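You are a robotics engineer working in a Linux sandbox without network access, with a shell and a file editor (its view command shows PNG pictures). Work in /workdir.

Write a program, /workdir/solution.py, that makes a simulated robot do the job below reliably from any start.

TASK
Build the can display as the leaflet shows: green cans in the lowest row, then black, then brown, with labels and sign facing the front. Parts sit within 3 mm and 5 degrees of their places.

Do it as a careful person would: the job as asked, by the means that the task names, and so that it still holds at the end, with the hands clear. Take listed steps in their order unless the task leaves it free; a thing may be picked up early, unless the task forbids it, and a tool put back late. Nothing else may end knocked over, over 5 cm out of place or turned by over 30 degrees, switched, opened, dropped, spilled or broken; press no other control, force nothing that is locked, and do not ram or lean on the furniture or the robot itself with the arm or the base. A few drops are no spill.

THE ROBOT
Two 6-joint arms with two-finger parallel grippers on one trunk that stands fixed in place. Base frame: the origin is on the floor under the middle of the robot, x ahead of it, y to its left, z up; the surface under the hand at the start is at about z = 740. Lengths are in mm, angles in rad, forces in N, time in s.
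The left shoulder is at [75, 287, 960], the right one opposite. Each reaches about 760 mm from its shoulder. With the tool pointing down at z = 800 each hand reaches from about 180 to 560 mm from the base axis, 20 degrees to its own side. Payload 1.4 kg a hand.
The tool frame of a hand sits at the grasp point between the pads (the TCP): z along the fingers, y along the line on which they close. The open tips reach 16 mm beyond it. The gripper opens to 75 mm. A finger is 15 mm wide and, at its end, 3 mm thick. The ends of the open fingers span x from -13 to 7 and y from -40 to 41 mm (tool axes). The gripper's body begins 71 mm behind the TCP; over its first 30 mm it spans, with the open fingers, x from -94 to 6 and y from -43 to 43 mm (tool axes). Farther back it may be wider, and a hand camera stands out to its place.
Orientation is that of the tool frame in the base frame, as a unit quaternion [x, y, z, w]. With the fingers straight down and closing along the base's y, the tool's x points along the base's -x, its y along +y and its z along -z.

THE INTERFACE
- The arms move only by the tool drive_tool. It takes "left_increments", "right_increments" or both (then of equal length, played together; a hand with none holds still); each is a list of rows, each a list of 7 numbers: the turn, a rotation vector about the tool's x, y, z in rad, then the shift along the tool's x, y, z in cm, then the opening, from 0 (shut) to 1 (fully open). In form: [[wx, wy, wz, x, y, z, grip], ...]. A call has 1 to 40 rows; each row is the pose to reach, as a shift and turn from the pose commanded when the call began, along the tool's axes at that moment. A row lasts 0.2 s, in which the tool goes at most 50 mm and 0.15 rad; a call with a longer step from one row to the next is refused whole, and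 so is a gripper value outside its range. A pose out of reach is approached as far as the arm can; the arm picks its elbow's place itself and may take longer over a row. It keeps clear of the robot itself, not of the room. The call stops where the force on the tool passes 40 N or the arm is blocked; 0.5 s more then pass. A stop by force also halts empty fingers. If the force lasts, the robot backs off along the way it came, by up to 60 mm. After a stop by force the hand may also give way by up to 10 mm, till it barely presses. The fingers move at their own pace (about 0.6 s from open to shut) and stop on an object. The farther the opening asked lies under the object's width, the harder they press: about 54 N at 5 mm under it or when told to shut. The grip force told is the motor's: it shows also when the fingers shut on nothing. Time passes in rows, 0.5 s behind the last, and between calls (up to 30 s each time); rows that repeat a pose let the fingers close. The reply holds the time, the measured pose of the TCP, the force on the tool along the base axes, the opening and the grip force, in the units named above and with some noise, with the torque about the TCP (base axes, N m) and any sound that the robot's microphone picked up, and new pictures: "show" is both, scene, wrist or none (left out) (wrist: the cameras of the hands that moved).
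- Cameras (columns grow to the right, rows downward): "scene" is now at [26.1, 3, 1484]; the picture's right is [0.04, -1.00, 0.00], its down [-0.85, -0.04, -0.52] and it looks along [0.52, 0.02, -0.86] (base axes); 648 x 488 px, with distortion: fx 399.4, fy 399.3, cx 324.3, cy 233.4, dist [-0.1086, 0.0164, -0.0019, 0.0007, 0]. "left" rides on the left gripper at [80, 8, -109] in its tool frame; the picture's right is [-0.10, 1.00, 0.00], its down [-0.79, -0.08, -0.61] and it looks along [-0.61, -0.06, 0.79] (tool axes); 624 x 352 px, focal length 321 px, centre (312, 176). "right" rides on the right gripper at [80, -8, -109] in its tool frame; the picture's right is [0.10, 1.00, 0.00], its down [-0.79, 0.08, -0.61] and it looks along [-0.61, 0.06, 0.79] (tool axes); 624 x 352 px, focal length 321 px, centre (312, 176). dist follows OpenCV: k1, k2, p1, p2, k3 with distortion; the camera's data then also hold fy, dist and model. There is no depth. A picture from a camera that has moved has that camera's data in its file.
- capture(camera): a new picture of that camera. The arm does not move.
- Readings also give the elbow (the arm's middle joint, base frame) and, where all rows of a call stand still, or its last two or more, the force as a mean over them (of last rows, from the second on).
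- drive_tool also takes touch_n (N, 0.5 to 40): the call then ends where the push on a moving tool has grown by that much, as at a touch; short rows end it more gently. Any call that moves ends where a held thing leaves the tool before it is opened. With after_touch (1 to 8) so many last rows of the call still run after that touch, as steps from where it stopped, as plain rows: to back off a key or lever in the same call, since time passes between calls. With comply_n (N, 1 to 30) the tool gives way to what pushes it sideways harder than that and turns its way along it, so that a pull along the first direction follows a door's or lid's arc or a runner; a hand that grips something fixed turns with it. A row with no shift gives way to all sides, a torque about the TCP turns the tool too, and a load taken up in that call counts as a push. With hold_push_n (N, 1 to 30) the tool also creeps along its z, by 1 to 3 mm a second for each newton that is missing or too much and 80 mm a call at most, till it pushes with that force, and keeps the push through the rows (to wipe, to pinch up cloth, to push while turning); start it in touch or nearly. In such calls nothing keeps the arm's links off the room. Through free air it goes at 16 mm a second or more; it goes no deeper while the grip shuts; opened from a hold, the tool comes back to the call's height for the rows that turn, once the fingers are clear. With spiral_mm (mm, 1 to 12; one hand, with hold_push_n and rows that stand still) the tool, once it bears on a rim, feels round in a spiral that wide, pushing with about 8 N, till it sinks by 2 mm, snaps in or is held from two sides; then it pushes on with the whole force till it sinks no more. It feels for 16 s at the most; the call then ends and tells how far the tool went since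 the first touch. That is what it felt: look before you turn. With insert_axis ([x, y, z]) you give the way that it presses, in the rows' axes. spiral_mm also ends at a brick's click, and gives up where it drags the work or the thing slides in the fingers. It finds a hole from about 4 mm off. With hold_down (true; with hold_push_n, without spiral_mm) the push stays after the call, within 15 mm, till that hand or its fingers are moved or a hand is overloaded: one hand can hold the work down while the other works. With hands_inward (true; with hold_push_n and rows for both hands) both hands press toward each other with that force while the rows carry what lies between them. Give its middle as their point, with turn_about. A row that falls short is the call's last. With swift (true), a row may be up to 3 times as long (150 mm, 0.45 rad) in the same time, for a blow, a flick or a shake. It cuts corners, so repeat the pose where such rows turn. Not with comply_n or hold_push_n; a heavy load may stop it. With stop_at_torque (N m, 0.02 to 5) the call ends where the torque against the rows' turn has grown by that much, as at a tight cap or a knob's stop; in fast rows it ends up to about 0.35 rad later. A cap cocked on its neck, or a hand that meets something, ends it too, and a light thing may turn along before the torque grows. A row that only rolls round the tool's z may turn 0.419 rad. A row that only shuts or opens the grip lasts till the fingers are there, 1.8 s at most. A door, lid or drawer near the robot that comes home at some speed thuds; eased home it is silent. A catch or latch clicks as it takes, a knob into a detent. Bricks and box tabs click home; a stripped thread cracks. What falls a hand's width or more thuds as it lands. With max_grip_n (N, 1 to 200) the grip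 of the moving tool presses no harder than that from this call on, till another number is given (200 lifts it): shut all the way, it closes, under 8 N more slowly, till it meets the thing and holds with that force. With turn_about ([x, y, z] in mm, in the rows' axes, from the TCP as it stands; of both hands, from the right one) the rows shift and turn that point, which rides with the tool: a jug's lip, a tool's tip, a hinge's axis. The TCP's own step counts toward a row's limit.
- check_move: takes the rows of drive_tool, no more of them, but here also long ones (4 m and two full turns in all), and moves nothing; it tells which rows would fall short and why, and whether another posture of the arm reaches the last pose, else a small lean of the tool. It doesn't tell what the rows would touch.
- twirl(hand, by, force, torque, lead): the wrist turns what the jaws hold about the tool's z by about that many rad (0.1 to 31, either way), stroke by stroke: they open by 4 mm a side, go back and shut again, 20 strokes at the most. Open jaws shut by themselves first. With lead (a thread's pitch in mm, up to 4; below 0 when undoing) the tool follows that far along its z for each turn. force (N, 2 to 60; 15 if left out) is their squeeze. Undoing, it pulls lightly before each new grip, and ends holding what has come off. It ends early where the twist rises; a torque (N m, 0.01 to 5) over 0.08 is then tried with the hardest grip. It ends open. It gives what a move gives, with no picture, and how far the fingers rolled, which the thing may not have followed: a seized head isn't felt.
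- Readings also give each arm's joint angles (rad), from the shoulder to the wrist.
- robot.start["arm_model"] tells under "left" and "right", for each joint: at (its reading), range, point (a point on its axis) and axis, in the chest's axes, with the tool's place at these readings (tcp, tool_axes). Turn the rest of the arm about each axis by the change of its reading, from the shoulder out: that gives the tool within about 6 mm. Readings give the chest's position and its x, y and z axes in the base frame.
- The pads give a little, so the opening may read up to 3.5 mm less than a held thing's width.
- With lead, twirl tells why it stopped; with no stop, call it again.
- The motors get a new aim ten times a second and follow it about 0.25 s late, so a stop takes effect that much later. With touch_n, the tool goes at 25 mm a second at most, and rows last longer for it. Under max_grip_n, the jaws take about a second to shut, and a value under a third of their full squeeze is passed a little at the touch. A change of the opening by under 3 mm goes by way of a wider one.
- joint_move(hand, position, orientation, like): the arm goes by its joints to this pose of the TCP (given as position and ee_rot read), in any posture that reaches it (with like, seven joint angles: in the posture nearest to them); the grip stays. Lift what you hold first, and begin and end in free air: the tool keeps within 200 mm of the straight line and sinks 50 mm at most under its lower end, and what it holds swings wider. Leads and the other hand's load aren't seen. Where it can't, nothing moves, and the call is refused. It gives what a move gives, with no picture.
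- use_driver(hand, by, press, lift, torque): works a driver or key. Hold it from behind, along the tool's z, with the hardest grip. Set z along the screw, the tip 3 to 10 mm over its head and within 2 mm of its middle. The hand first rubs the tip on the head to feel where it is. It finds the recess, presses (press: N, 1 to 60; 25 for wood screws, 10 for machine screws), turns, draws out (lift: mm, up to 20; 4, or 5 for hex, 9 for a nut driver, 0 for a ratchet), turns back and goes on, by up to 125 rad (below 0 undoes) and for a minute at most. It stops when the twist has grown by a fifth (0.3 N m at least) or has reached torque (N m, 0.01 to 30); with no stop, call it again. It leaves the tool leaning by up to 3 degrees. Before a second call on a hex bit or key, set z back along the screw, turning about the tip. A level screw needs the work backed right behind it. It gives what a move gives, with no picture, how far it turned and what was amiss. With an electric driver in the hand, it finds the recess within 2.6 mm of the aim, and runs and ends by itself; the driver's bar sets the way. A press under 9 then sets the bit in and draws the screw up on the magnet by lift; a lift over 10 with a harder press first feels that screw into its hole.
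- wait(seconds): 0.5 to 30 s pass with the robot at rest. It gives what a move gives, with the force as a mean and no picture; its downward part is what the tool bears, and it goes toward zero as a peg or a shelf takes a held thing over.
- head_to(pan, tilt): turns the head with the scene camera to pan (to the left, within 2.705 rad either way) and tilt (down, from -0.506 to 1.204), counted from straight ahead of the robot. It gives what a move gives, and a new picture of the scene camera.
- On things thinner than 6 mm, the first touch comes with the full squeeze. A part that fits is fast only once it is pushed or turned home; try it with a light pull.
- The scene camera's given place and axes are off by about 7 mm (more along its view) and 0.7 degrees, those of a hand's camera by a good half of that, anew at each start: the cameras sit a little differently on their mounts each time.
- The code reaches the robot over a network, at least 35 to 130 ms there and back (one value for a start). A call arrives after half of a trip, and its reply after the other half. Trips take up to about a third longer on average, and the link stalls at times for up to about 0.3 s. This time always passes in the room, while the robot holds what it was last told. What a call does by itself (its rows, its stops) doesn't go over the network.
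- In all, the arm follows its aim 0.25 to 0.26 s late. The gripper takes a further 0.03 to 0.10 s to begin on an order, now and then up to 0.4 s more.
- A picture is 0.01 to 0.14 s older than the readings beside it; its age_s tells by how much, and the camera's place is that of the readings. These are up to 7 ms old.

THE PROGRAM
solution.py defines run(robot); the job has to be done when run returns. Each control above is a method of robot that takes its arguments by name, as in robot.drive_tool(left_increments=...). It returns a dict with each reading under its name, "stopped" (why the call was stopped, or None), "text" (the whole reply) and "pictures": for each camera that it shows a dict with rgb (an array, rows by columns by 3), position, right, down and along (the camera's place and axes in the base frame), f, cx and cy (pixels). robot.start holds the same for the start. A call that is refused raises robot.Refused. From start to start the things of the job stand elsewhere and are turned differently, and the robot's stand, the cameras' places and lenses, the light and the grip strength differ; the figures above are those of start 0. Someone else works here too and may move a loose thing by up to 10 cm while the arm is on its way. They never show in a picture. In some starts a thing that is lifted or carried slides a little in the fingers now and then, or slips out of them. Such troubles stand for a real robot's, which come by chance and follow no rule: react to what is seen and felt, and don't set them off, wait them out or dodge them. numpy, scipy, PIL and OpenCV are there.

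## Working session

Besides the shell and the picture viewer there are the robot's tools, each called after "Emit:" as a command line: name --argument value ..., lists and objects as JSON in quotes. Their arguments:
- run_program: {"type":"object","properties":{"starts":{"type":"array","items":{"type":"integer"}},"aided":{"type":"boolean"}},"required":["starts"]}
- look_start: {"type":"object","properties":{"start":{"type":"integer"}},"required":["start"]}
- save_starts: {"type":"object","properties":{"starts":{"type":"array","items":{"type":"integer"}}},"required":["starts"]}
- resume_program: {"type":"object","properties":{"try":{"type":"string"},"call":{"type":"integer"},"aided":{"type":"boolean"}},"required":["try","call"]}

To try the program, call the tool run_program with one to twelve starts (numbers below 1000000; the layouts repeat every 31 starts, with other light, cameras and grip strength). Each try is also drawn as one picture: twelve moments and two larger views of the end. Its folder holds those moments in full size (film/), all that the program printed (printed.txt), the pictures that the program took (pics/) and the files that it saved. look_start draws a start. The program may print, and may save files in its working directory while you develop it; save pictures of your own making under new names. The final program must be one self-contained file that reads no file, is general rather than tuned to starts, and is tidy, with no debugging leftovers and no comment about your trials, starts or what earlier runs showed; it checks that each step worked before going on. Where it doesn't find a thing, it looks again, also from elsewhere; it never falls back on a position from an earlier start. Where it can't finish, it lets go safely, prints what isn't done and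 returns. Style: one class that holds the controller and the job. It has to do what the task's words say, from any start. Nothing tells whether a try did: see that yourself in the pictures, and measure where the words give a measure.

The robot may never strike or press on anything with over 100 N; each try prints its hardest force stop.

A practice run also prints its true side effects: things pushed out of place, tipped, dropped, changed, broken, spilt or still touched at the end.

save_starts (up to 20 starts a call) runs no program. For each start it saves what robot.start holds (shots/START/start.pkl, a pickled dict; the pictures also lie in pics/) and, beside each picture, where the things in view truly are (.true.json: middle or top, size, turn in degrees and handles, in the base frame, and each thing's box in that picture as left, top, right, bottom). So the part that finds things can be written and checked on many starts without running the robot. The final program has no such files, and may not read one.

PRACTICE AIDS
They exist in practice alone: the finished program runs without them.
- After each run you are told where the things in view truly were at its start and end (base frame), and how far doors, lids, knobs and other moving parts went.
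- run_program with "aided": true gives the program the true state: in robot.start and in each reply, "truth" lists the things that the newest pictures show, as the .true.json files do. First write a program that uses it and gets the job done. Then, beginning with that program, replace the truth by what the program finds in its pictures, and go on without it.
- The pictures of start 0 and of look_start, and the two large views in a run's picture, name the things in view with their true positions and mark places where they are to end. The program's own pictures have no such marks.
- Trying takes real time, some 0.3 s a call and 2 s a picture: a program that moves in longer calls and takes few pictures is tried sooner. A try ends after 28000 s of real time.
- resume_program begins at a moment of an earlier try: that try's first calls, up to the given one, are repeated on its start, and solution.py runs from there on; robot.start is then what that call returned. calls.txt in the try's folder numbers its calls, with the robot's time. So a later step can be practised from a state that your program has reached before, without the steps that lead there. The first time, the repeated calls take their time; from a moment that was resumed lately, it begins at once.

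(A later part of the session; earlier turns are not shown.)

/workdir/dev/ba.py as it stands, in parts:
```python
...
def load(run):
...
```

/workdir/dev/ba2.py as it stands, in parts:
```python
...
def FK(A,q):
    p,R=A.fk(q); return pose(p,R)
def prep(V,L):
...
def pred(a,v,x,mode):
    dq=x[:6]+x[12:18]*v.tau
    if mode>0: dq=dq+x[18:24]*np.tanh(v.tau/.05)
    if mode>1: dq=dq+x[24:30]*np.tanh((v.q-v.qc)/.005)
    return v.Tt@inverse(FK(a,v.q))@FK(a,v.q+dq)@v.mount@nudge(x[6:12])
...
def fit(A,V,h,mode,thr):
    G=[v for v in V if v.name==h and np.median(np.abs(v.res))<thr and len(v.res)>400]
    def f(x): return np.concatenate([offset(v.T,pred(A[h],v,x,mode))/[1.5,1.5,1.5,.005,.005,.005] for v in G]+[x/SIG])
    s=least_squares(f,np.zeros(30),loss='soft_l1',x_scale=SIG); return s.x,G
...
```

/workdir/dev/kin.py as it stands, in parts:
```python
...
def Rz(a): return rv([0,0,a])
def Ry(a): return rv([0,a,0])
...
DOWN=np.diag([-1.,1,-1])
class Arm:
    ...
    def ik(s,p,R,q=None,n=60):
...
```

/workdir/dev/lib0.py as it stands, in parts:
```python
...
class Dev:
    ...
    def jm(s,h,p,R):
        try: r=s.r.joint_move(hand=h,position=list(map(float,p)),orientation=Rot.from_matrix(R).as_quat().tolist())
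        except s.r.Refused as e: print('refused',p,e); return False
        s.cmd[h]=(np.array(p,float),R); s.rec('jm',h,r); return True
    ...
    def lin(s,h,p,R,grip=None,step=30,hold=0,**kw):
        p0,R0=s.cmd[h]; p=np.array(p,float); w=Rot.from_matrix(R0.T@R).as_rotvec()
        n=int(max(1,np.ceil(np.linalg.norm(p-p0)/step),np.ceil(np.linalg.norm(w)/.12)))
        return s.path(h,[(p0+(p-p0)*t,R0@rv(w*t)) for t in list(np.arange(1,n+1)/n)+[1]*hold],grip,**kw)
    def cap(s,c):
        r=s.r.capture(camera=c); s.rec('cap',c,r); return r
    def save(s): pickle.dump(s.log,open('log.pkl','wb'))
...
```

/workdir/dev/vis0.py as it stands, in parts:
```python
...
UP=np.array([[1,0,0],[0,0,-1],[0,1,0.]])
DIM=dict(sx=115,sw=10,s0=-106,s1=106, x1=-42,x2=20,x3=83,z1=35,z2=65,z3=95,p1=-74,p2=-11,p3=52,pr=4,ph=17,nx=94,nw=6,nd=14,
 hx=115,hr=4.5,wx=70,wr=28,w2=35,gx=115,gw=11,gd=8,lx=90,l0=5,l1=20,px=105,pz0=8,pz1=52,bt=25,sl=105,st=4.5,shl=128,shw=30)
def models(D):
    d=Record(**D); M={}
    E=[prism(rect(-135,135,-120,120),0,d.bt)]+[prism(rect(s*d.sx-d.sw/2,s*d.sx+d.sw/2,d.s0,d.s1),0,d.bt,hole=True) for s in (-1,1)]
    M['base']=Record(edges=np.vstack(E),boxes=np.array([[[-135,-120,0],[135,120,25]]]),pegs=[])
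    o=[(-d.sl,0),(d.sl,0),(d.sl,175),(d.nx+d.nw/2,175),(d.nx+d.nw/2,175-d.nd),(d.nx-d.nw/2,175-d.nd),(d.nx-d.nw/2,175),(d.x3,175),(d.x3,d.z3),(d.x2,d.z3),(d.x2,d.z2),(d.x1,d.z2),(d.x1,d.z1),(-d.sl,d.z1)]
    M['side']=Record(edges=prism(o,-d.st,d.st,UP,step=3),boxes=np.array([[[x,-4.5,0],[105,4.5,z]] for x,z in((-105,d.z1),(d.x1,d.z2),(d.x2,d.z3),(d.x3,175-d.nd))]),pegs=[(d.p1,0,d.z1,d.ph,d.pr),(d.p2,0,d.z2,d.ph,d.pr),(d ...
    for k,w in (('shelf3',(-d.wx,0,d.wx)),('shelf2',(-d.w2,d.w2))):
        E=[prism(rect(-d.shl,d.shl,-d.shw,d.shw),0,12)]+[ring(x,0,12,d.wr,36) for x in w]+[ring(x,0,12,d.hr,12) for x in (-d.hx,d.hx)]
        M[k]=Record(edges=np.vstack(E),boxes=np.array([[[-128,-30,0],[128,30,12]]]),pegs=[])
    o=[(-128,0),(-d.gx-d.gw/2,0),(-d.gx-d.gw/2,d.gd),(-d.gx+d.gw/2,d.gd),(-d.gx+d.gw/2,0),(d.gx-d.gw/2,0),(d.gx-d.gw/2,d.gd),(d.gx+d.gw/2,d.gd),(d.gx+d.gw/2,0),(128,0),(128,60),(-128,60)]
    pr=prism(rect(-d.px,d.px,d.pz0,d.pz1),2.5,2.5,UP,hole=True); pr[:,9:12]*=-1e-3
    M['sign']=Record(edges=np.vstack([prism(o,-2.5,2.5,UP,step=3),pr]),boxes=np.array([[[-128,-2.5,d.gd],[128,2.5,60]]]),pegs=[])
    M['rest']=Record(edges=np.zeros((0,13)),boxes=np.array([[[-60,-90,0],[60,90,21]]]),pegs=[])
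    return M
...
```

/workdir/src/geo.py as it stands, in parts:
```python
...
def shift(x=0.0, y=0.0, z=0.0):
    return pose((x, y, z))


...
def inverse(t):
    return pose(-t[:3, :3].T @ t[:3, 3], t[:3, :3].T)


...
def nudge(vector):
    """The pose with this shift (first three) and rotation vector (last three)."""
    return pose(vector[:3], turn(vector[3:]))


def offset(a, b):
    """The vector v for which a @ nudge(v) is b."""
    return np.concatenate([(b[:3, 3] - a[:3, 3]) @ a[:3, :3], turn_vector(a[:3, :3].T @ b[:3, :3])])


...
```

```bash
cd /workdir; python3 - <<'E'
s=open('dev/vis0.py').read()
a=s.index('DIM=dict('); b=s.index('def models')
s=s[:a]+"DIM=dict(sx=115,sw=10,s0=-105.5,s1=105.5, x1=-43,x2=19,x3=81,z1=28,z2=58,z3=88,p1=-75,p2=-13,p3=49,pr=3.8,ph=16.3,nx=93,nw=6.5,nd=15,hx=115,hr=4.1,wx=75,wr=27.3,w2=40,gx=115,gw=11,gd=8,lx=90,l0=5,l1=20,px=104.5,pz0=9.5,pz1=53.5,bt=25,sl=105,st=4.5,shl=128,shw=30)\n"+s[b:]
open('dev/vis0.py','w').write(s)
E
(python3 dev/ba.py 007_start46 >/dev/null; python3 dev/ba2.py 007_start46 | grep -v "^len" | tail -10 ) ; python3 dev/ba2.py 007_start15 | tail -10
cat > dev/a3.py <<'E'
from ba2 import *
for run in ('007_start15','007_start46'):
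    L=pickle.load(open(f'runs/{run}/log.pkl','rb')); V,O,D=pickle.load(open(f'dev/ba_{run}.pkl','rb')); A=prep(V,L)
    for h in A:
        for mode in (0,1,2):
            x,G=fit(A,V,h,mode,.3)
            E=np.array([offset(v.T,pred(A[h],v,x,mode)) for v in G])*[1,1,1,57.3,57.3,57.3]
            print(run,h,mode,len(G),'rms',np.sqrt((E**2).mean(0)),'med',np.median(np.abs(E),0))
            print('   off',x[:6]*1000,'mount',x[6:12]*[1,1,1,57,57,57],'flex',x[12:18]*1000,'bl',x[18:24]*1000,'fr',x[24:]*1000)
E
cd dev; sed -i "s#runs/#/workdir/runs/#; s#'dev/#'/workdir/dev/#g" a3.py; cd ..; python3 dev/a3.py
```

```text
{'sx': 115.09, 'sw': 10.0, 's0': -105.44, 's1': 105.37, 'x1': -42.89, 'x2': 19.18, 'x3': 81.2, 'z1': 27.9, 'z2': 57.85, 'z3': 87.74, 'p1': -75.06, 'p2': -13.11, 'p3': 48.99, 'pr': 3.86, 'ph': 16.61, 'nx': 93.02, 'nw': 6.57, 'nd': 15.32, 'hx': 115.34, 'hr': 4.0, 'wx': 75.1, 'wr': 27.27, 'w2': 40.01, 'gx': 115.08, 'gw': 11.17, 'gd': 8.12, 'lx': 90.0, 'l0': 5.0, 'l1': 20.0, 'px': 104.64, 'pz0': 9.5, 'pz1': 53.35, 'bt': 24.79, 'sl': 104.82, 'st': 4.67, 'shl': 128.21, 'shw': 30.11}
[(9, 0.15), (11, 0.13), (13, 0.21), (15, 0.15), (17, 0.17), (19, 0.26), (21, 0.15), (23, 0.13), (25, 0.14), (27, 0.15), (29, 0.15), (31, 0.12), (33, 0.09), (35, 0.19), (37, 0.15), (39, 0.15), (41, 0.11), (43, 0.14), (45, 0.19), (47, 0.14), (49, 0.15), (51, 0.22), (53, 0.16), (55, 0.34), (57, 0.19), (60, 0.17), (62, 0.15), (64, 0.19), (66, 0.15), (68, 0.15), (70, 0.11), (79, 0.27), (83, 0.17), (87, 0.24), (91, 0.22), (95, 0.23), (99, 0.24), (103, 0.24), (107, 0.17), (111, 0.17), (115, 0.37), (119, 0.35), (123, 0.22), (127, 0.23), (131, 0.29), (135, 0.25), (139, 0.17), (143, 0.26), (147, 0.25), (151, 0.25), (155, 0.28), (159, 0.14), (163, 0.23), (167, 0.28), (171, 0.31), (175, 0.24), (178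, 0.27), (180, 0.3), (182, 0.18), (184, 0.22), (186, 0.27), (188, 0.2)]
base [426.  42. 740.] -87.00000050745186 3.152032400536224e-05
side [ 470.13 -140.69  748.  ] -2.5852274780107263 0.03275040386357385
side [ 468.13 -185.56  748.  ] -2.555847634121902 0.018336583240595655
shelf3 [352.72 355.67 740.  ] -76.78435328086427 8.622691156561379e-06
shelf3 [487.62 342.65 740.  ] -89.16019037613195 1.2401778567452335e-05
shelf2 [635.31 320.37 740.  ] -87.64340694827852 4.353408482428142e-06
sign [ 466.42 -230.64  748.  ] 177.47700153694683 0.3173742442660964
rest [ 468. -185.  740.] 88.0 0.0
{'sx': 115.09, 'sw': 10.0, 's0': -105.5, 's1': 105.44, 'x1': -42.9, 'x2': 19.23, 'x3': 81.31, 'z1': 27.9, 'z2': 57.91, 'z3': 87.84, 'p1': -75.05, 'p2': -13.05, 'p3': 49.05, 'pr': 3.87, 'ph': 16.49, 'nx': 93.21, 'nw': 6.77, 'nd': 15.62, 'hx': 115.28, 'hr': 4.02, 'wx': 75.07, 'wr': 27.29, 'w2': 40.0, 'gx': 115.13, 'gw': 10.99, 'gd': 8.12, 'lx': 90.0, 'l0': 5.0, 'l1': 20.0, 'px': 104.69, 'pz0': 9.51, 'pz1': 53.41, 'bt': 24.74, 'sl': 104.92, 'st': 4.59, 'shl': 128.13, 'shw': 30.1}
[(9, 0.13), (11, 0.42), (13, 0.13), (15, 0.12), (17, 0.13), (19, 0.12), (21, 0.11), (23, 0.11), (25, 0.12), (27, 0.12), (29, 0.12), (31, 0.08), (33, 0.05), (35, 0.18), (37, 0.1), (39, 0.13), (41, 0.11), (43, 0.14), (45, 0.14), (47, 0.11), (49, 0.12), (51, 0.41), (53, 0.12), (55, 0.38), (57, 0.14), (60, 0.13), (62, 0.11), (64, 0.13), (66, 0.22), (68, 0.85), (70, 0.1), (79, 0.2), (83, 0.13), (87, 0.18), (91, 0.17), (95, 0.18), (99, 0.2), (103, 0.15), (107, 0.12), (111, 0.11), (115, 0.38), (119, 0.26), (123, 0.15), (127, 0.21), (131, 0.23), (135, 0.16), (139, 0.17), (143, 0.19), (147, 0.19), (151, 0.17), (155, 0.2), (159, 0.1), (163, 0.16), (167, 0.21), (171, 0.32), (175, 0.17), (178, 0.2), (180, 0.25), (182, 0.15), (184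, 0.18), (186, 0.24), (188, 0.17)]
base [426.    42.   740.01] -87.00000090371408 4.262032569176552e-05
side [ 470.27 -140.71  748.  ] -2.5337627021123974 0.005854059870562169
side [ 468.27 -185.69  748.  ] -2.541235393161282 0.014511947614997512
shelf3 [352.62 355.57 740.  ] -76.75479740653576 2.3178028314933844e-05
shelf3 [487.47 342.56 740.  ] -89.14485821138656 1.5056462251787269e-05
shelf2 [635.07 320.24 740.  ] -87.59084748222043 9.659346157805877e-06
sign [ 466.46 -230.7   748.  ] 177.49048219423508 0.18800834421376195
rest [ 468. -185.  740.] 88.0 0.0
007_start15 left 0 24 rms [5.82 2.76 2.28 0.42 0.41 0.45] med [2.8  1.79 1.68 0.33 0.3  0.36]
   off [  26.66  -63.35   87.63 -119.12   11.07   41.85] mount [-6.15 -0.75 -6.21 -0.42  0.39  0.4 ] flex [-0.    1.97 -5.33 13.25 57.79  4.27] bl [0. 0. 0. 0. 0. 0.] fr [0. 0. 0. 0. 0. 0.]
007_start15 left 1 24 rms [5.79 2.68 2.04 0.45 0.43 0.44] med [2.61 1.87 1.39 0.24 0.25 0.31]
   off [  26.59  -59.1    89.61 -118.6     9.83   41.82] mount [-6.23 -0.76 -5.96 -0.52  0.43  0.45] flex [-0.    2.28 -7.34  4.81 47.09  1.58] bl [-0.   -6.41  7.46  6.    2.32 19.54] fr [0. 0. 0. 0. 0. 0.]
007_start15 left 2 24 rms [5.78 2.19 2.38 0.38 0.25 0.42] med [2.58 0.86 1.65 0.18 0.16 0.28]
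   off [  26.44  -57.12  100.35 -119.49   12.07   43.11] mount [-6.25 -0.06 -7.01 -0.38  0.33  0.37] flex [ 0.    2.08 -9.02 10.61 27.38  1.86] bl [ 0.   -6.31  7.67 -1.51  1.67 28.68] fr [0.26 1.53 6.82 9.99 3.56 4.29]
007_start15 right 0 25 rms [1.38 1.09 0.88 0.16 0.35 0.25] med [0.89 0.85 0.6  0.09 0.11 0.13]
   off [ -4.53  10.01 -11.04  33.5  -14.51 -69.48] mount [ 2.11 -0.07  2.19 -0.31 -0.25 -0.39] flex [-0.   -0.67 -0.39  3.93  2.38  3.01] bl [0. 0. 0. 0. 0. 0.] fr [0. 0. 0. 0. 0. 0.]
007_start15 right 1 25 rms [1.37 1.07 0.83 0.14 0.34 0.25] med [0.96 0.9  0.6  0.07 0.11 0.13]
   off [ -4.61   8.21 -13.32  35.92 -14.71 -69.59] mount [ 2.08 -0.25  2.27 -0.31 -0.27 -0.4 ] flex [ 0.   -0.59  0.33  7.35 12.76  0.83] bl [-0.    1.3  -2.07 -3.29 -1.66  7.91] fr [0. 0. 0. 0. 0. 0.]
007_start15 right 2 25 rms [1.27 1.02 0.88 0.11 0.24 0.15] med [0.83 0.78 0.61 0.08 0.15 0.09]
   off [ -2.89   9.51 -14.55  35.29 -16.64 -62.18] mount [ 1.77 -0.51  1.83 -0.25 -0.32 -0.43] flex [ 0.   -0.76  0.23  7.03 19.82  0.76] bl [-0.    1.5  -2.25 -4.45 -2.92  7.12] fr [ 1.96 -1.23  0.39 -0.13  2.08  8.76]
007_start46 left 0 27 rms [7.46 2.99 3.07 1.04 1.01 0.91] med [3.55 1.37 1.91 0.34 0.74 0.69]
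   off [  28.27  -69.6   104.84 -129.47   12.55   46.67] mount [-5.3  -2.41 -9.75  0.25  0.22  0.28] flex [ -0.     2.41  -7.04  41.76 102.98   0.15] bl [0. 0. 0. 0. 0. 0.] fr [0. 0. 0. 0. 0. 0.]
007_start46 left 1 27 rms [7.45 2.98 2.99 1.04 1.   0.91] med [3.65 1.4  1.92 0.31 0.74 0.67]
   off [  28.33  -62.17  100.67 -130.96   12.22   46.28] mount [-5.32 -2.21 -9.86  0.22  0.24  0.3 ] flex [ -0.     2.35  -7.6   35.09 108.73   0.02] bl [ 0.   -6.56  7.67  3.31 -0.64  0.19] fr [0. 0. 0. 0. 0. 0.]
007_start46 left 2 27 rms [7.56 2.96 3.43 0.82 0.41 0.56] med [3.81 1.18 1.9  0.42 0.18 0.22]
   off [  26.88  -59.7    89.5  -124.95    9.96   45.7 ] mount [ -6.27  -2.24 -10.07   0.23   0.25   0.28] flex [-0.    1.77 -4.6  15.14 25.43  0.29] bl [-0.   -6.44  7.45 -7.06  3.01  2.58] fr [-2.87  3.89  6.29 16.8   9.1  15.93]
007_start46 right 0 25 rms [2.75 1.25 1.59 0.34 0.95 0.92] med [0.94 0.53 0.89 0.14 0.12 0.18]
   off [ -4.92   8.45  -5.07  46.42 -16.43 -68.42] mount [-0.18  3.86  4.53 -0.25 -0.21 -0.24] flex [ 0.   -1.04 -1.01 -5.3   6.75  3.37] bl [0. 0. 0. 0. 0. 0.] fr [0. 0. 0. 0. 0. 0.]
007_start46 right 1 25 rms [2.77 1.22 1.57 0.32 0.94 0.93] med [0.89 0.5  0.9  0.07 0.12 0.15]
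   off [ -5.02   6.75  -7.74  49.37 -16.8  -68.54] mount [-0.2   3.65  4.7  -0.27 -0.23 -0.26] flex [ 0.   -0.95 -0.43 -0.11  7.56  1.  ] bl [ 0.    1.07 -1.23 -3.91 -0.22  9.97] fr [0. 0. 0. 0. 0. 0.]
007_start46 right 2 25 rms [2.07 1.24 1.59 0.29 0.54 0.55] med [0.9  0.64 0.86 0.17 0.12 0.1 ]
   off [ -4.63  10.62  -6.58  48.34 -20.94 -46.47] mount [-0.93  3.08  4.16 -0.19 -0.36 -0.3 ] flex [-0.   -1.31 -1.42  1.   11.85  1.  ] bl [ 0.    1.67 -1.04 -6.02 -1.36  9.92] fr [ 0.01 -1.2  -0.82 -1.4   3.77 24.56]
```

```bash
cd /workdir; cat > dev/a4.py <<'E'
from ba2 import *
from scipy.spatial.transform import Rotation
for run in ('007_start15','007_start46'):
    L=pickle.load(open(f'runs/{run}/log.pkl','rb')); V,O,D=pickle.load(open(f'dev/ba_{run}.pkl','rb')); A=prep(V,L)
    for h in A:
        G=[v for v in V if v.name==h and np.median(np.abs(v.res))<.3 and len(v.res)>400]
        a=A[h]; rows=[]
        x,_=fit(A,V,h,2,.3)
        print(run,h)
        for v in G:
            Tt=v.T@inverse(v.mount@nudge(x[6:12]))
            T2=FK(a,v.q)@inverse(v.Tt)@Tt
            q,e=a.ik(T2[:3,3],T2[:3,:3],v.q)
            print(v.i,'q',v.q,'dq',np.round((q-v.q)*1000).astype(int),'lag',np.round((v.q-v.qc)*1000).astype(int),'tau',v.tau[1:],'sd',np.sqrt(np.diag(v.C))[:3].max().round(1))
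    break
E
python3 dev/a4.py
```

```text
007_start15 left
9 q [ 0.    0.07  1.62  1.47  1.57 -0.01] dq [ -12  -61   59 -106    1    7] lag [  2  11  15 -11   2 -10] tau [ 5.58  5.04  0.12 -0.    0.  ] sd 0.3
13 q [0.39 0.15 1.99 0.83 1.31 0.08] dq [  21  -50   53 -110   16   40] lag [ 11  16 -17   8  26  56] tau [ 6.37  5.12  0.44  0.16 -0.01] sd 0.2
15 q [1.06 0.52 1.62 1.15 1.85 1.2 ] dq [  27  -37   66 -129    2   46] lag [ -4 -22  26 -36 -19 -35] tau [ 8.7   4.6  -0.08 -0.15  0.01] sd 0.1
17 q [0.93 0.1  2.28 0.53 1.86 1.17] dq [ 38 -52  52 -83  20  51] lag [  8  24 -16  39  -8  18] tau [ 5.55  4.7   0.54 -0.15 -0.  ] sd 0.1
19 q [ 0.34  0.85  1.1   1.2   1.27 -0.83] dq [  29  -75  130 -166   19   48] lag [  6 -23  15 -30  12  29] tau [11.25  5.04  0.14  0.17 -0.01] sd 0.4
21 q [0.89 0.32 1.7  1.03 1.72 0.89] dq [  28  -41   58 -112   11   42] lag [ -1  26  15 -35 -21 -53] tau [ 7.76  5.14  0.31 -0.07  0.  ] sd 0.1
23 q [ 0.65 -0.09  2.24  0.69  1.59  0.98] dq [ 25 -69  60 -96  19  35] lag [ 11  14 -19  32  20  -9] tau [ 4.57  5.32  0.66  0.01 -0.01] sd 0.1
25 q [ 0.77 -0.02  1.76  1.11  1.43  1.46] dq [  35  -75   88 -133   25   49] lag [ -5 -18  19 -39  21 -36] tau [ 5.44  5.6   0.66  0.11 -0.01] sd 0.3
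27 q [1.1  0.43 1.66 1.16 1.89 1.27] dq [  30  -36   58 -112    4   59] lag [ -8 -16  28 -18 -31  15] tau [ 8.2   4.73 -0.02 -0.17  0.01] sd 0.1
29 q [0.79 0.17 1.82 1.08 1.64 0.62] dq [  33  -41   50 -108   17   54] lag [ 4 16 -9  7 18 30] tau [ 6.56  5.12  0.26 -0.03  0.  ] sd 0.1
35 q [ 0.35 -0.19  2.29  0.8   1.58 -0.52] dq [ 45 -56  31 -73  26  55] lag [ 10  12 -17  30  16 -16] tau [ 3.72  5.32  0.57 -0.02  0.  ] sd 0.2
37 q [0.5  0.79 1.29 1.14 1.46 0.09] dq [  11  -52  101 -159   11   32] lag [ -7 -22  22 -38  20 -31] tau [10.67  4.78  0.01  0.07 -0.  ] sd 0.1
39 q [0.79 0.61 1.58 1.13 1.78 0.09] dq [  30  -19   42 -113    0   55] lag [ -3  32 -12 -15 -34   1] tau [ 9.16  4.45 -0.16 -0.13  0.01] sd 0.2
43 q [ 0.33  0.73  1.24  1.19  1.49 -1.09] dq [  32  -64  106 -152   22   58] lag [  4 -37  43 -58  21  39] tau [10.55  5.01  0.13  0.03 -0.  ] sd 0.4
45 q [0.66 0.25 1.92 0.79 1.49 0.07] dq [  30  -34   40 -103   15   42] lag [ -2  20 -12  24 -21 -54] tau [ 7.16  5.09  0.46  0.05 -0.  ] sd 0.2
47 q [0.6  0.11 1.85 1.13 1.5  0.82] dq [  23  -61   73 -123   13   30] lag [  5  19  22 -26  13 -37] tau [ 6.04  5.12  0.23  0.06 -0.  ] sd 0.1
49 q [1.07 0.28 1.87 1.01 1.82 1.21] dq [  35  -37   55 -104    5   49] lag [ -2 -12  26  13 -39 -32] tau [ 7.09  4.78  0.12 -0.13  0.  ] sd 0.1
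53 q [0.73 0.29 1.74 0.81 1.52 1.43] dq [  20  -67  100 -145   15   41] lag [-10  20  18 -41 -21  17] tau [ 7.9   5.49  0.67  0.06 -0.01] sd 0.2
57 q [ 0.39  0.56  1.57  0.95  1.4  -0.13] dq [  19  -46   70 -126   15   40] lag [  7  28 -12  14  18  32] tau [ 9.39  4.96  0.26  0.1  -0.  ] sd 0.1
60 q [ 0.61  0.75  1.4   0.59  1.09 -0.6 ] dq [  37  -45   64 -110   38   47] lag [ 7  3 -4 93 37 50] tau [11.11  5.45  0.78  0.26 -0.  ] sd 0.2
62 q [ 0.71  0.76  1.11  0.77  1.3  -0.42] dq [  37  -42   61 -122   27   38] lag [ -1 -31  13 -64 -41 -39] tau [11.61  5.88  0.94  0.14 -0.  ] sd 0.2
64 q [ 0.73  0.62  1.75  0.36  1.26 -0.42] dq [ 36 -27  38 -99  38  47] lag [ -4  34 -18  62  16  18] tau [ 9.82  5.03  0.82  0.17 -0.  ] sd 0.2
66 q [-0.2   0.47  2.02  0.78  1.55  0.1 ] dq [ -32  -47   72 -136   -1  -15] lag [  3  28 -11 -26 -10 -32] tau [ 7.55  3.8  -0.06  0.01 -0.  ] sd 0.2
70 q [-0.13  0.43  1.72  1.11  1.59 -0.05] dq [ -16  -57   77 -133   -1    6] lag [  9   5 -21  -4 -10  32] tau [ 8.06  4.6  -0.06 -0.01  0.  ] sd 0.2
007_start15 right
79 q [-0.    0.07  1.62  1.46  1.57 -0.01] dq [  0  11 -19  27 -23 -66] lag [ -2  17  13 -14  -4 -10] tau [ 5.63  5.04  0.12  0.   -0.  ] sd 0.3
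83 q [0.78 0.4  1.8  1.01 1.75 0.8 ] dq [-10   8 -18  35 -16 -72] lag [-236 -485  713 -339  -99 -272] tau [ 7.83  4.62  0.03 -0.09  0.  ] sd 0.2
87 q [0.29 0.59 1.52 1.09 1.33 0.36] dq [ -1  10 -25  38 -16 -68] lag [-194 -319  506 -132   98 -239] tau [ 9.37  4.77  0.05  0.16 -0.01] sd 0.1
91 q [0.59 0.36 1.77 1.09 1.59 0.36] dq [ -3   7 -20  37 -17 -69] lag [-153 -406  637 -216   80 -182] tau [ 7.62  4.71  0.02 -0.01  0.  ] sd 0.2
99 q [0.89 0.24 1.94 0.91 1.88 0.48] dq [ -5   6 -12  30 -15 -72] lag [ -87 -451  712 -261   62 -136] tau [ 6.81  4.83  0.23 -0.18  0.01] sd 0.2
103 q [0.93 0.14 1.97 0.96 1.7  1.57] dq [ -8   7 -12  27 -13 -76] lag [ -74 -447  659 -181   74 -118] tau [ 6.2   5.01  0.29 -0.06 -0.  ] sd 0.4
107 q [0.4  0.54 1.74 0.86 1.51 0.9 ] dq [  0   9 -24  40 -15 -65] lag [-191 -323  535 -183   91 -227] tau [ 8.82  4.57  0.16  0.06 -0.  ] sd 0.3
111 q [0.55 0.67 1.55 0.92 1.5  1.15] dq [ -2  13 -31  44 -15 -68] lag [-146 -458  835 -353   83 -187] tau [ 9.86  4.7   0.17  0.06 -0.  ] sd 0.3
119 q [ 0.8  -0.36  2.77  0.29  1.65  0.54] dq [-11   9  -6  29 -16 -77] lag [-202 -470  441   67  -34 -249] tau [ 2.03  4.99  0.88 -0.03 -0.  ] sd 0.3
123 q [0.9  0.28 2.13 0.76 1.95 0.52] dq [ -6   6 -14  33 -17 -71] lag [ -98 -392  653 -271   67 -141] tau [ 6.5   4.19  0.11 -0.22  0.01] sd 0.3
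127 q [0.56 0.59 1.73 0.94 1.41 0.13] dq [ -6   9 -25  44 -13 -72] lag [-160 -373  664 -240  108 -196] tau [ 8.87  4.29 -0.05  0.1  -0.  ] sd 0.2
131 q [ 0.7  -0.03  1.84  1.22  1.87 -0.62] dq [-16   9 -17  32 -19 -76] lag [-149 -431  556 -157   44 -187] tau [ 5.03  5.3   0.35 -0.2   0.01] sd 0.3
135 q [0.82 0.34 2.09 0.46 1.86 1.15] dq [ -3   7 -13  34 -16 -71] lag [-110 -382  649 -276   31 -170] tau [ 7.4   4.62  0.59 -0.15 -0.  ] sd 0.1
139 q [0.62 0.52 1.79 0.91 1.64 0.39] dq [ -4   7 -22  39 -13 -69] lag [-146 -396  685 -279  106 -176] tau [ 8.46  4.35  0.01 -0.03  0.  ] sd 0.2
147 q [0.82 0.01 1.88 1.16 1.42 1.12] dq [-11  10 -14  29 -11 -72] lag [-116 -418  566  -75   69 -153] tau [ 5.31  5.25  0.32  0.12 -0.  ] sd 0.2
151 q [0.56 0.1  2.01 0.94 1.36 0.94] dq [ -5   8 -17  34 -14 -72] lag [-184 -356  470  -39   65 -240] tau [ 5.86  5.04  0.31  0.15 -0.  ] sd 0.2
155 q [ 0.94 -0.33  2.32  0.89  1.8   1.26] dq [ -2   7  -4  22 -15 -70] lag [-105 -465  461   17   26 -159] tau [ 2.81  5.46  0.6  -0.11 -0.  ] sd 0.2
159 q [0.44 0.65 1.49 0.94 1.39 1.15] dq [  0  13 -31  46 -13 -66] lag [-159 -428  743 -267   80 -210] tau [ 9.99  4.95  0.27  0.14 -0.  ] sd 0.3
163 q [ 1.14 -0.1   2.24  0.83  1.85  1.74] dq [ -9   6  -5  23 -17 -80] lag [ -22 -455  573  -76   42  -78] tau [ 4.31  5.14  0.46 -0.15 -0.01] sd 0.3
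167 q [0.89 0.02 2.   1.14 1.69 0.61] dq [ -6   6 -11  28 -12 -73] lag [ -92 -447  600 -132   87 -131] tau [ 5.17  4.97  0.13 -0.06  0.  ] sd 0.4
175 q [0.42 0.32 1.85 0.98 1.49 0.61] dq [ -1   7 -19  36 -15 -68] lag [-200 -329  487 -119   87 -242] tau [ 7.38  4.78  0.14  0.07 -0.  ] sd 0.2
178 q [ 0.29 -0.05  1.76  1.33  1.56  0.2 ] dq [ -1   7 -14  29 -22 -56] lag [  4  -2 -20  23 -17  62] tau [ 4.8   5.25  0.33  0.01 -0.  ] sd 0.2
180 q [-0.1  -0.    1.89  1.15  1.49 -0.62] dq [ -2   6 -16  37 -15 -51] lag [  4 -12 -12  27  31  81] tau [ 5.25  5.26  0.33  0.03 -0.  ] sd 0.4
182 q [-0.08  0.45  1.49  1.16  1.47 -1.26] dq [ -9  11 -24  30 -17 -55] lag [ -8 -14  28 -32  15  59] tau [8.77 5.13 0.23 0.04 0.  ] sd 0.4
184 q [-0.04  0.46  1.87  0.92  1.55 -0.01] dq [ -3   5 -21  44 -25 -84] lag [-10   8 -16  39 -17 -83] tau [ 7.94  4.29 -0.02  0.01 -0.  ] sd 0.2
```

```bash
cd /workdir; cat > dev/a5.py <<'E'
import pickle,numpy as np,re
L=pickle.load(open('runs/007_start15/log.pkl','rb'))
known=('t:','left_','right_','chest','head')
for i,e in enumerate(L):
    t=e['r']['text']; x=[l for l in t.split('\n') if not l.startswith(known) and l!='taken' and 'joints allow' not in l]
    if x or 78<=i<=86 and e['kind']!='cap': print(i,e['kind'],e.get('h'),x,e['r'].get('stopped'),e.get('cmd',{}).get(e.get('h'),[0])[0],e['r'].get(str(e.get('h'))+'_position'),[k for k in e['r'] if not k.startswith(known)])
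E
python3 dev/a5.py | cut -c1-700 | head -30
```

```text
78 drive right [] None [ 300. -300. 1020.] [301.2, -300.5, 1012.7] ['stopped', 'text', 't', "right joints allow a turn about the tool's z of", 'truth', 'pictures']
80 drive right [] None [ 300. -300. 1020.] [301.3, -300.5, 1012.8] ['stopped', 'text', 't', "right joints allow a turn about the tool's z of", 'truth', 'pictures']
81 drive right ['right hand out of reach, approached as far as the arm can: row 8 (row 8: joint 4 at its end (1 is at the shoulder); short by 25.0 mm and 0.017 rad)'] None [ 281.52053393   43.00403549 1000.        ] [286.6, -96.1, 1006.7] ['stopped', 'text', 't', 'right hand out of reach, approached as far as the arm can', "right joints allow a turn about the tool's z of", 'truth', 'pictures']
82 drive right [] None [281.52053393  43.00403549 850.71422038] [277.1, -81.9, 867.2] ['stopped', 'text', 't', "right joints allow a turn about the tool's z of", 'truth', 'pictures']
84 drive right [] None [ 281.52053393   43.00403549 1000.        ] [290.8, -87.3, 996.1] ['stopped', 'text', 't', "right joints allow a turn about the tool's z of", 'truth', 'pictures']
85 drive right ['right hand out of reach, approached as far as the arm can: row 5 (row 5: joint 4 at its end (1 is at the shoulder); short by 24.0 mm and 0.105 rad)'] None [ 412.40041641  -23.74290564 1000.        ] [379.6, -141.4, 994.2] ['stopped', 'text', 't', 'right hand out of reach, approached as far as the arm can', "right joints allow a turn about the tool's z of", 'truth', 'pictures']
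86 drive right [] None [412.40041641 -23.74290564 872.04872343] [380.7, -145.8, 876.4] ['stopped', 'text', 't', "right joints allow a turn about the tool's z of", 'truth', 'pictures']
```

```bash
cd /workdir; cat > dev/a6.py <<'E'
from ba2 import *
def jac(a,v):
    T0=FK(a,v.q)@v.mount; J=[]
    for j in range(6):
        q=v.q.copy(); q[j]+=1e-4; J.append(offset(T0,FK(a,q)@v.mount)/1e-4)
    return np.array(J).T
F={'off':(lambda v:np.ones(6),.1),'tau':(lambda v:v.tau,np.array([.005]*3+[.03]*3)),'fr':(lambda v:np.tanh((v.q-v.qc)/.01),.02),
 'gain':(lambda v:v.q,.05),'s1':(lambda v:np.sin(v.q),.05),'c1':(lambda v:np.cos(v.q),.05),'s2':(lambda v:np.sin(2*v.q),.02),'c2':(lambda v:np.cos(2*v.q),.02),
 's4':(lambda v:np.sin(4*v.q),.02),'c4':(lambda v:np.cos(4*v.q),.02),'lag':(lambda v:v.q-v.qc,.5)}
for run in ('007_start15','007_start46'):
    L=pickle.load(open(f'runs/{run}/log.pkl','rb')); V,O,D=pickle.load(open(f'dev/ba_{run}.pkl','rb')); A=prep(V,L)
    for h in A:
        G=[v for v in V if v.name==h and np.median(np.abs(v.res))<.3 and len(v.res)>400]; a=A[h]
        for keys,extra in ((['off','tau'],''),(['off','tau','fr'],''),(['off','tau','fr'],'B'),(['off','tau','fr','gain'],''),(['off','tau','fr','s1','c1'],''),(['off','tau','fr','s1','c1'],'B'),(['off','fr'],'B'),(['off','tau','lag'],'B'),(['off','tau','fr','lag'],'B')):
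            sig=np.concatenate([[4]*3+[.007]*3,([20]*3+[.03]*3) if extra else [1e-6]*6]+[np.ones(6)*F[k][1] for k in keys])
            def pr(v,x):
                dq=sum(F[k][0](v)*x[12+6*i:18+6*i] for i,k in enumerate(keys)); B=shift(*a.pt[0])
                return B@nudge(x[6:12])@inverse(B)@v.Tt@inverse(FK(a,v.q))@FK(a,v.q+dq)@v.mount@nudge(x[:6])
            s=least_squares(lambda x:np.concatenate([offset(v.T,pr(v,x*sig))/[.7,.7,.7,.003,.003,.003] for v in G]+[x]),np.zeros(len(sig)),max_nfev=8); x=s.x*sig
            E=np.array([offset(v.T,pr(v,x)) for v in G])*[1,1,1,57.3,57.3,57.3]
            print(run,h,keys,extra,np.sqrt((E**2).mean(0)))
            if extra and keys in (['off','tau','fr'],['off','tau','fr','lag']): print('      mount',x[:6]*[1,1,1,57,57,57],'base',x[6:12]*[1,1,1,57,57,57],*[(k,np.round(x[12+6*i:18+6*i]*1000)) for i,k in enumerate(keys)])
E
python3 dev/a6.py
```

```text
007_start15 left ['off', 'tau']  [5.65 2.58 2.09 0.44 0.42 0.48]
007_start15 left ['off', 'tau', 'fr']  [5.63 2.14 2.06 0.38 0.3  0.44]
007_start15 left ['off', 'tau', 'fr'] B [0.56 0.45 0.51 0.16 0.12 0.15]
      mount [-2.18  5.2  -0.35 -0.1   0.03  0.22] base [-22.97   1.17   0.99   0.44  -0.85   0.12] ('off', array([   1.,   -0.,   16., -107.,   -0.,   21.])) ('tau', array([ 0.,  1., -3.,  6., 13., -6.])) ('fr', array([4., 1., 1., 5., 4., 4.]))
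007_start15 left ['off', 'tau', 'fr', 'gain']  [4.16 2.29 1.95 0.4  0.59 0.35]
007_start15 left ['off', 'tau', 'fr', 's1', 'c1']  [3.36 2.09 1.84 0.43 0.55 0.48]
007_start15 left ['off', 'tau', 'fr', 's1', 'c1'] B [0.55 0.4  0.43 0.13 0.11 0.14]
007_start15 left ['off', 'fr'] B [0.56 0.49 0.55 0.22 0.13 0.16]
007_start15 left ['off', 'tau', 'lag'] B [0.6  0.44 0.31 0.09 0.11 0.13]
007_start15 left ['off', 'tau', 'fr', 'lag'] B [0.54 0.43 0.34 0.1  0.1  0.13]
      mount [-2.16  5.1  -0.39 -0.06  0.05  0.22] base [-23.09   1.13   0.8    0.38  -0.89   0.13] ('off', array([   1.,    2.,   12., -106.,    0.,   21.])) ('tau', array([ 0.,  1., -2.,  6.,  9., -4.])) ('fr', array([ 6.,  1.,  2.,  1., -1.,  1.])) ('lag', array([-182.,   12.,  -36.,  125.,  194.,   86.]))
007_start15 right ['off', 'tau']  [1.37 1.   0.83 0.18 0.35 0.26]
007_start15 right ['off', 'tau', 'fr']  [1.28 0.94 0.88 0.17 0.25 0.16]
007_start15 right ['off', 'tau', 'fr'] B [0.9  0.49 0.6  0.11 0.2  0.15]
      mount [ 2.49 -0.4  -1.7  -0.07 -0.35 -0.35] base [ 5.98  1.42 -1.43  0.21 -0.63 -0.16] ('off', array([  1.,   3.,   3.,  23., -17., -62.])) ('tau', array([-0.,  0.,  0.,  7., 23.,  6.])) ('fr', array([ 1., -0.,  1.,  1.,  1.,  8.]))
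007_start15 right ['off', 'tau', 'fr', 'gain']  [0.87 0.57 0.84 0.13 0.24 0.13]
007_start15 right ['off', 'tau', 'fr', 's1', 'c1']  [0.82 0.53 0.77 0.13 0.25 0.14]
007_start15 right ['off', 'tau', 'fr', 's1', 'c1'] B [0.77 0.41 0.5  0.08 0.2  0.15]
007_start15 right ['off', 'fr'] B [0.89 0.52 0.59 0.12 0.22 0.17]
007_start15 right ['off', 'tau', 'lag'] B [1.04 0.53 0.59 0.12 0.27 0.2 ]
007_start15 right ['off', 'tau', 'fr', 'lag'] B [0.82 0.46 0.5  0.1  0.16 0.15]
      mount [ 2.36 -0.04 -2.1  -0.08 -0.33 -0.35] base [ 6.01  1.68 -1.79  0.33 -0.62 -0.17] ('off', array([  1.,   2.,  -0.,  21., -15., -64.])) ('tau', array([-0.,  0.,  1.,  7., 27., 10.])) ('fr', array([ 3.,  1.,  0.,  2.,  2., 14.])) ('lag', array([-15., -10.,   1., -10., -24., -41.]))
007_start46 left ['off', 'tau']  [7.36 2.95 3.07 1.03 0.99 0.89]
007_start46 left ['off', 'tau', 'fr']  [6.94 2.76 2.82 0.8  0.48 0.57]
007_start46 left ['off', 'tau', 'fr'] B [1.81 0.9  1.92 0.68 0.36 0.5 ]
      mount [-1.96  2.25 -2.43  0.47 -0.1   0.23] base [-24.03   0.31   3.07   0.59  -0.75  -1.06] ('off', array([ -21.,  -10.,   15., -109.,   -3.,   25.])) ('tau', array([  0.,   2.,  -1.,  10.,  28., -35.])) ('fr', array([ 3.,  4.,  2., 15.,  8., 18.]))
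007_start46 left ['off', 'tau', 'fr', 'gain']  [5.   2.74 3.   0.8  0.75 0.65]
007_start46 left ['off', 'tau', 'fr', 's1', 'c1']  [4.42 2.54 2.64 0.67 0.71 0.78]
007_start46 left ['off', 'tau', 'fr', 's1', 'c1'] B [1.82 0.93 1.44 0.49 0.37 0.49]
007_start46 left ['off', 'fr'] B [1.86 0.9  1.95 0.72 0.36 0.51]
007_start46 left ['off', 'tau', 'lag'] B [0.82 0.81 0.94 0.32 0.18 0.19]
007_start46 left ['off', 'tau', 'fr', 'lag'] B [0.8  0.76 0.78 0.26 0.18 0.16]
      mount [-1.98  2.63 -3.93  0.71  0.01  0.19] base [-23.9   -0.48   1.16   0.29  -0.81  -0.64] ('off', array([ -15.,   -2.,   -7., -108.,    2.,   22.])) ('tau', array([-0.,  1.,  3.,  6., 10.,  3.])) ('fr', array([ 7., -2.,  4., -6., -6., -5.])) ('lag', array([-71., 219.,  73., 618., 659., 649.]))
007_start46 right ['off', 'tau']  [2.75 1.23 1.48 0.35 0.92 0.92]
007_start46 right ['off', 'tau', 'fr']  [2.07 1.1  1.56 0.35 0.54 0.53]
007_start46 right ['off', 'tau', 'fr'] B [1.91 0.95 1.37 0.31 0.52 0.53]
      mount [-0.15  2.91  0.73  0.16 -0.44 -0.34] base [ 4.98  0.55 -0.71  0.55 -0.8  -0.2 ] ('off', array([  4.,  15.,   7.,  30., -18., -45.])) ('tau', array([ 0., -1., -1.,  0., 35.,  9.])) ('fr', array([ 3., -2.,  0.,  0.,  1., 27.]))
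007_start46 right ['off', 'tau', 'fr', 'gain']  [1.83 0.91 1.28 0.26 0.53 0.48]
007_start46 right ['off', 'tau', 'fr', 's1', 'c1']  [1.78 0.87 1.19 0.26 0.53 0.48]
007_start46 right ['off', 'tau', 'fr', 's1', 'c1'] B [1.68 0.84 1.15 0.23 0.51 0.49]
007_start46 right ['off', 'fr'] B [1.93 0.89 1.44 0.35 0.53 0.54]
007_start46 right ['off', 'tau', 'lag'] B [2.56 1.03 1.31 0.3  0.73 0.7 ]
007_start46 right ['off', 'tau', 'fr', 'lag'] B [1.69 0.85 1.22 0.27 0.45 0.5 ]
      mount [-0.34  3.69  0.1   0.11 -0.44 -0.38] base [ 4.46  1.74 -2.02  0.71 -0.65 -0.03] ('off', array([ -2.,  14.,  -6.,  30., -13., -52.])) ('tau', array([-0., -1.,  1., -3., 45., 17.])) ('fr', array([ 4., -1., -0.,  4.,  8., 41.])) ('lag', array([ -20.,   -4.,    6.,  -31., -110., -129.]))
```

```bash
cd /workdir; cat > dev/t3.py <<'E'
def run(robot):
    d=Dev(robot); h='left'; R=Rz(-.3)@Ry(-.5)@DOWN
    d.lin(h,*d.cmd[h],grip=0,hold=3)
    d.jm(h,[590,125,860],R)
    d.lin(h,[590,125,770],R,step=10); 
    for x in range(560,380,-30):
        r=d.lin(h,[x,125+(x<500)*(x-500)*.3,770],R,step=8); print(x,r['left_position'],r['left_contact_force'],r['truth'][0])
    d.lin(h,[460,90,900],R); d.jm(h,[300,400,1000],DOWN); d.cap('scene')
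    d.save()
E
cat dev/kin.py dev/lib0.py dev/t3.py > solution.py
```

```text
(no output)
```

Emit:
run_program --starts '[15]' --aided true

```text
start 15: the program ran to its end; ended at 16 s after 12 calls; force stops 0; side effects: none; picture: runs/008_start15/film.png
truly, at the start (base frame, mm): display base middle [426.0, 42.0, 752.0], turned -87.0 degrees; stepped side middle [470.0, -140.0, 835.0], turned -2.0 degrees; stepped side middle [468.0, -185.0, 835.0], turned -2.0 degrees; three-well shelf middle [352.0, 355.0, 746.0], turned -77.0 degrees; slim sweet corn tuna can middle [355.0, -305.0, 768.0], turned -125.0 degrees; slim sweet corn tuna can middle [438.0, -387.0, 768.0], turned -65.0 degrees; slim sweet corn tuna can middle [610.0, -307.0, 768.0], turned -75.0 degrees; three-well shelf middle [487.0, 343.0, 746.0], turned -89.0 degrees; slim hot pepper tuna can middle [337.0, -422.0, 768.0], turned -45.0 degrees; slim hot pepper tuna can middle [521.0, -305.0, 768.0], turned -45.0 degrees; slim hot pepper tuna can middle [736.0, -340.0, 768.0], turned -8.0 degrees; two-well shelf middle [634.0, 321.0, 746.0], turned -87.0 degrees; slim sweet pepper tuna can middle [438.0, -305.0, 768.0], turned -45.0 degrees; slim sweet pepper tuna can middle [542.0, -423.0, 768.0], turned -144.0 degrees; header sign middle [467.0, -230.0, 778.0], turned 178.0 degrees; tuna fillet tin middle [340.0, -530.0, 753.0], turned -87.0 degrees
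truly, at the end (base frame, mm): display base middle [424.0, 42.0, 752.0], turned -86.0 degrees; stepped side middle [470.0, -140.0, 835.0], turned -2.0 degrees; stepped side middle [468.0, -185.0, 835.0], turned -2.0 degrees; three-well shelf middle [352.0, 355.0, 746.0], turned -77.0 degrees; slim sweet corn tuna can middle [355.0, -305.0, 768.0], turned -125.0 degrees; slim sweet corn tuna can middle [438.0, -387.0, 768.0], turned -65.0 degrees; slim sweet corn tuna can middle [610.0, -307.0, 768.0], turned -75.0 degrees; three-well shelf middle [487.0, 343.0, 746.0], turned -89.0 degrees; slim hot pepper tuna can middle [337.0, -422.0, 768.0], turned -45.0 degrees; slim hot pepper tuna can middle [521.0, -305.0, 768.0], turned -45.0 degrees; slim hot pepper tuna can middle [736.0, -340.0, 768.0], turned -8.0 degrees; two-well shelf middle [634.0, 321.0, 746.0], turned -87.0 degrees; slim sweet pepper tuna can middle [438.0, -305.0, 768.0], turned -45.0 degrees; slim sweet pepper tuna can middle [542.0, -423.0, 768.0], turned -144.0 degrees; header sign middle [467.0, -230.0, 778.0], turned 178.0 degrees; tuna fillet tin middle [340.0, -530.0, 753.0], turned -87.0 degrees
560 [556.0, 129.9, 754.3] [7.7, -2.0, -1.0] {'name': 'display base', 'centre': [426.0, 42.0, 752.0], 'size': [270.0, 240.0, 25.0], 'yaw': -87.0, 'tilt': 0, 'foot_top_z': [740.0, 765.0]}
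530 [542.4, 129.9, 763.9] [9.0, -1.4, -2.2] {'name': 'display base', 'centre': [424.0, 42.0, 752.0], 'size': [270.0, 240.0, 25.0], 'yaw': -87.0, 'tilt': 0, 'foot_top_z': [740.0, 765.0]}
500 [513.3, 127.2, 769.1] [7.2, -0.7, -1.6] {'name': 'display base', 'centre': [424.0, 42.0, 752.0], 'size': [270.0, 240.0, 25.0], 'yaw': -86.0, 'tilt': 0, 'foot_top_z': [740.0, 765.0]}
470 [482.9, 117.6, 769.4] [6.6, -1.4, -1.2] {'name': 'display base', 'centre': [424.0, 42.0, 752.0], 'size': [270.0, 240.0, 25.0], 'yaw': -86.0, 'tilt': 0, 'foot_top_z': [740.0, 765.0]}
440 [452.7, 108.8, 769.4] [5.9, -1.5, -1.2] {'name': 'display base', 'centre': [424.0, 42.0, 752.0], 'size': [270.0, 240.0, 25.0], 'yaw': -86.0, 'tilt': 0, 'foot_top_z': [740.0, 765.0]}
410 [420.8, 98.3, 769.6] [5.8, -2.0, -2.3] {'name': 'display base', 'centre': [424.0, 42.0, 752.0], 'size': [270.0, 240.0, 25.0], 'yaw': -86.0, 'tilt': 0, 'foot_top_z': [740.0, 765.0]}
```

```bash
cd /workdir; cat > dev/t3.py <<'E'
def run(robot):
    d=Dev(robot); h='left'; R=Rz(-.3)@Ry(-.3)@DOWN
    d.lin(h,*d.cmd[h],grip=0,hold=3)
    d.jm(h,[270,-20,860],R)
    d.lin(h,[270,-20,765],R,step=10); 
    for x in range(290,460,20):
        r=d.lin(h,[x,-20+(x-270)*.4,762],R,step=8); print(x,r['left_position'],r['left_contact_force'],r['truth'][0])
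    d.lin(h,[380,30,900],R); d.jm(h,[300,400,1000],DOWN); d.cap('scene')
    d.save()
E
cat dev/kin.py dev/lib0.py dev/t3.py > solution.py
```

```text
(no output)
```

Emit:
run_program --starts '[15]' --aided true

```text
start 15: the program ran to its end; ended at 19 s after 15 calls; force stops 0; side effects: none; picture: runs/009_start15/film.png
truly, at the start (base frame, mm): display base middle [426.0, 42.0, 752.0], turned -87.0 degrees; stepped side middle [470.0, -140.0, 835.0], turned -2.0 degrees; stepped side middle [468.0, -185.0, 835.0], turned -2.0 degrees; three-well shelf middle [352.0, 355.0, 746.0], turned -77.0 degrees; slim sweet corn tuna can middle [355.0, -305.0, 768.0], turned -125.0 degrees; slim sweet corn tuna can middle [438.0, -387.0, 768.0], turned -65.0 degrees; slim sweet corn tuna can middle [610.0, -307.0, 768.0], turned -75.0 degrees; three-well shelf middle [487.0, 343.0, 746.0], turned -89.0 degrees; slim hot pepper tuna can middle [337.0, -422.0, 768.0], turned -45.0 degrees; slim hot pepper tuna can middle [521.0, -305.0, 768.0], turned -45.0 degrees; slim hot pepper tuna can middle [736.0, -340.0, 768.0], turned -8.0 degrees; two-well shelf middle [634.0, 321.0, 746.0], turned -87.0 degrees; slim sweet pepper tuna can middle [438.0, -305.0, 768.0], turned -45.0 degrees; slim sweet pepper tuna can middle [542.0, -423.0, 768.0], turned -144.0 degrees; header sign middle [467.0, -230.0, 778.0], turned 178.0 degrees; tuna fillet tin middle [340.0, -530.0, 753.0], turned -87.0 degrees
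truly, at the end (base frame, mm): display base middle [426.0, 42.0, 752.0], turned -87.0 degrees; stepped side middle [470.0, -140.0, 835.0], turned -2.0 degrees; stepped side middle [468.0, -185.0, 835.0], turned -2.0 degrees; three-well shelf middle [352.0, 355.0, 746.0], turned -77.0 degrees; slim sweet corn tuna can middle [355.0, -305.0, 768.0], turned -125.0 degrees; slim sweet corn tuna can middle [438.0, -387.0, 768.0], turned -65.0 degrees; slim sweet corn tuna can middle [610.0, -307.0, 768.0], turned -75.0 degrees; three-well shelf middle [487.0, 343.0, 746.0], turned -89.0 degrees; slim hot pepper tuna can middle [337.0, -422.0, 768.0], turned -45.0 degrees; slim hot pepper tuna can middle [521.0, -305.0, 768.0], turned -45.0 degrees; slim hot pepper tuna can middle [736.0, -340.0, 768.0], turned -8.0 degrees; two-well shelf middle [634.0, 321.0, 746.0], turned -87.0 degrees; slim sweet pepper tuna can middle [438.0, -305.0, 768.0], turned -45.0 degrees; slim sweet pepper tuna can middle [542.0, -423.0, 768.0], turned -144.0 degrees; header sign middle [467.0, -230.0, 778.0], turned 178.0 degrees; tuna fillet tin middle [340.0, -530.0, 753.0], turned -87.0 degrees
290 [288.8, -15.1, 792.0] [-1.7, 0.6, 3.4] {'name': 'display base', 'centre': [426.0, 42.0, 752.0], 'size': [270.0, 240.0, 25.0], 'yaw': -87.0, 'tilt': 0, 'foot_top_z': [740.0, 765.0]}
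310 [305.0, -1.0, 787.4] [-3.8, 3.4, 1.7] {'name': 'display base', 'centre': [426.0, 42.0, 752.0], 'size': [270.0, 240.0, 25.0], 'yaw': -87.0, 'tilt': 0, 'foot_top_z': [740.0, 765.0]}
330 [324.8, 6.9, 787.2] [-3.8, 3.4, 1.1] {'name': 'display base', 'centre': [426.0, 42.0, 752.0], 'size': [270.0, 240.0, 25.0], 'yaw': -87.0, 'tilt': 0, 'foot_top_z': [740.0, 765.0]}
350 [344.3, 13.8, 787.6] [-5.4, 4.2, 1.9] {'name': 'display base', 'centre': [426.0, 42.0, 752.0], 'size': [270.0, 240.0, 25.0], 'yaw': -87.0, 'tilt': 0, 'foot_top_z': [740.0, 765.0]}
370 [366.9, 20.8, 787.9] [-5.4, 4.0, 1.5] {'name': 'display base', 'centre': [426.0, 42.0, 752.0], 'size': [270.0, 240.0, 25.0], 'yaw': -87.0, 'tilt': 0, 'foot_top_z': [740.0, 765.0]}
390 [388.9, 26.6, 788.6] [-6.1, 3.8, 1.0] {'name': 'display base', 'centre': [426.0, 42.0, 752.0], 'size': [270.0, 240.0, 25.0], 'yaw': -87.0, 'tilt': 0, 'foot_top_z': [740.0, 765.0]}
410 [410.4, 34.0, 788.3] [-5.7, 3.1, 1.0] {'name': 'display base', 'centre': [426.0, 42.0, 752.0], 'size': [270.0, 240.0, 25.0], 'yaw': -87.0, 'tilt': 0, 'foot_top_z': [740.0, 765.0]}
430 [429.8, 41.9, 789.1] [-5.2, 2.9, 0.3] {'name': 'display base', 'centre': [426.0, 42.0, 752.0], 'size': [270.0, 240.0, 25.0], 'yaw': -87.0, 'tilt': 0, 'foot_top_z': [740.0, 765.0]}
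450 [449.0, 49.6, 790.5] [-6.4, 4.2, 0.4] {'name': 'display base', 'centre': [426.0, 42.0, 752.0], 'size': [270.0, 240.0, 25.0], 'yaw': -87.0, 'tilt': 0, 'foot_top_z': [740.0, 765.0]}
```

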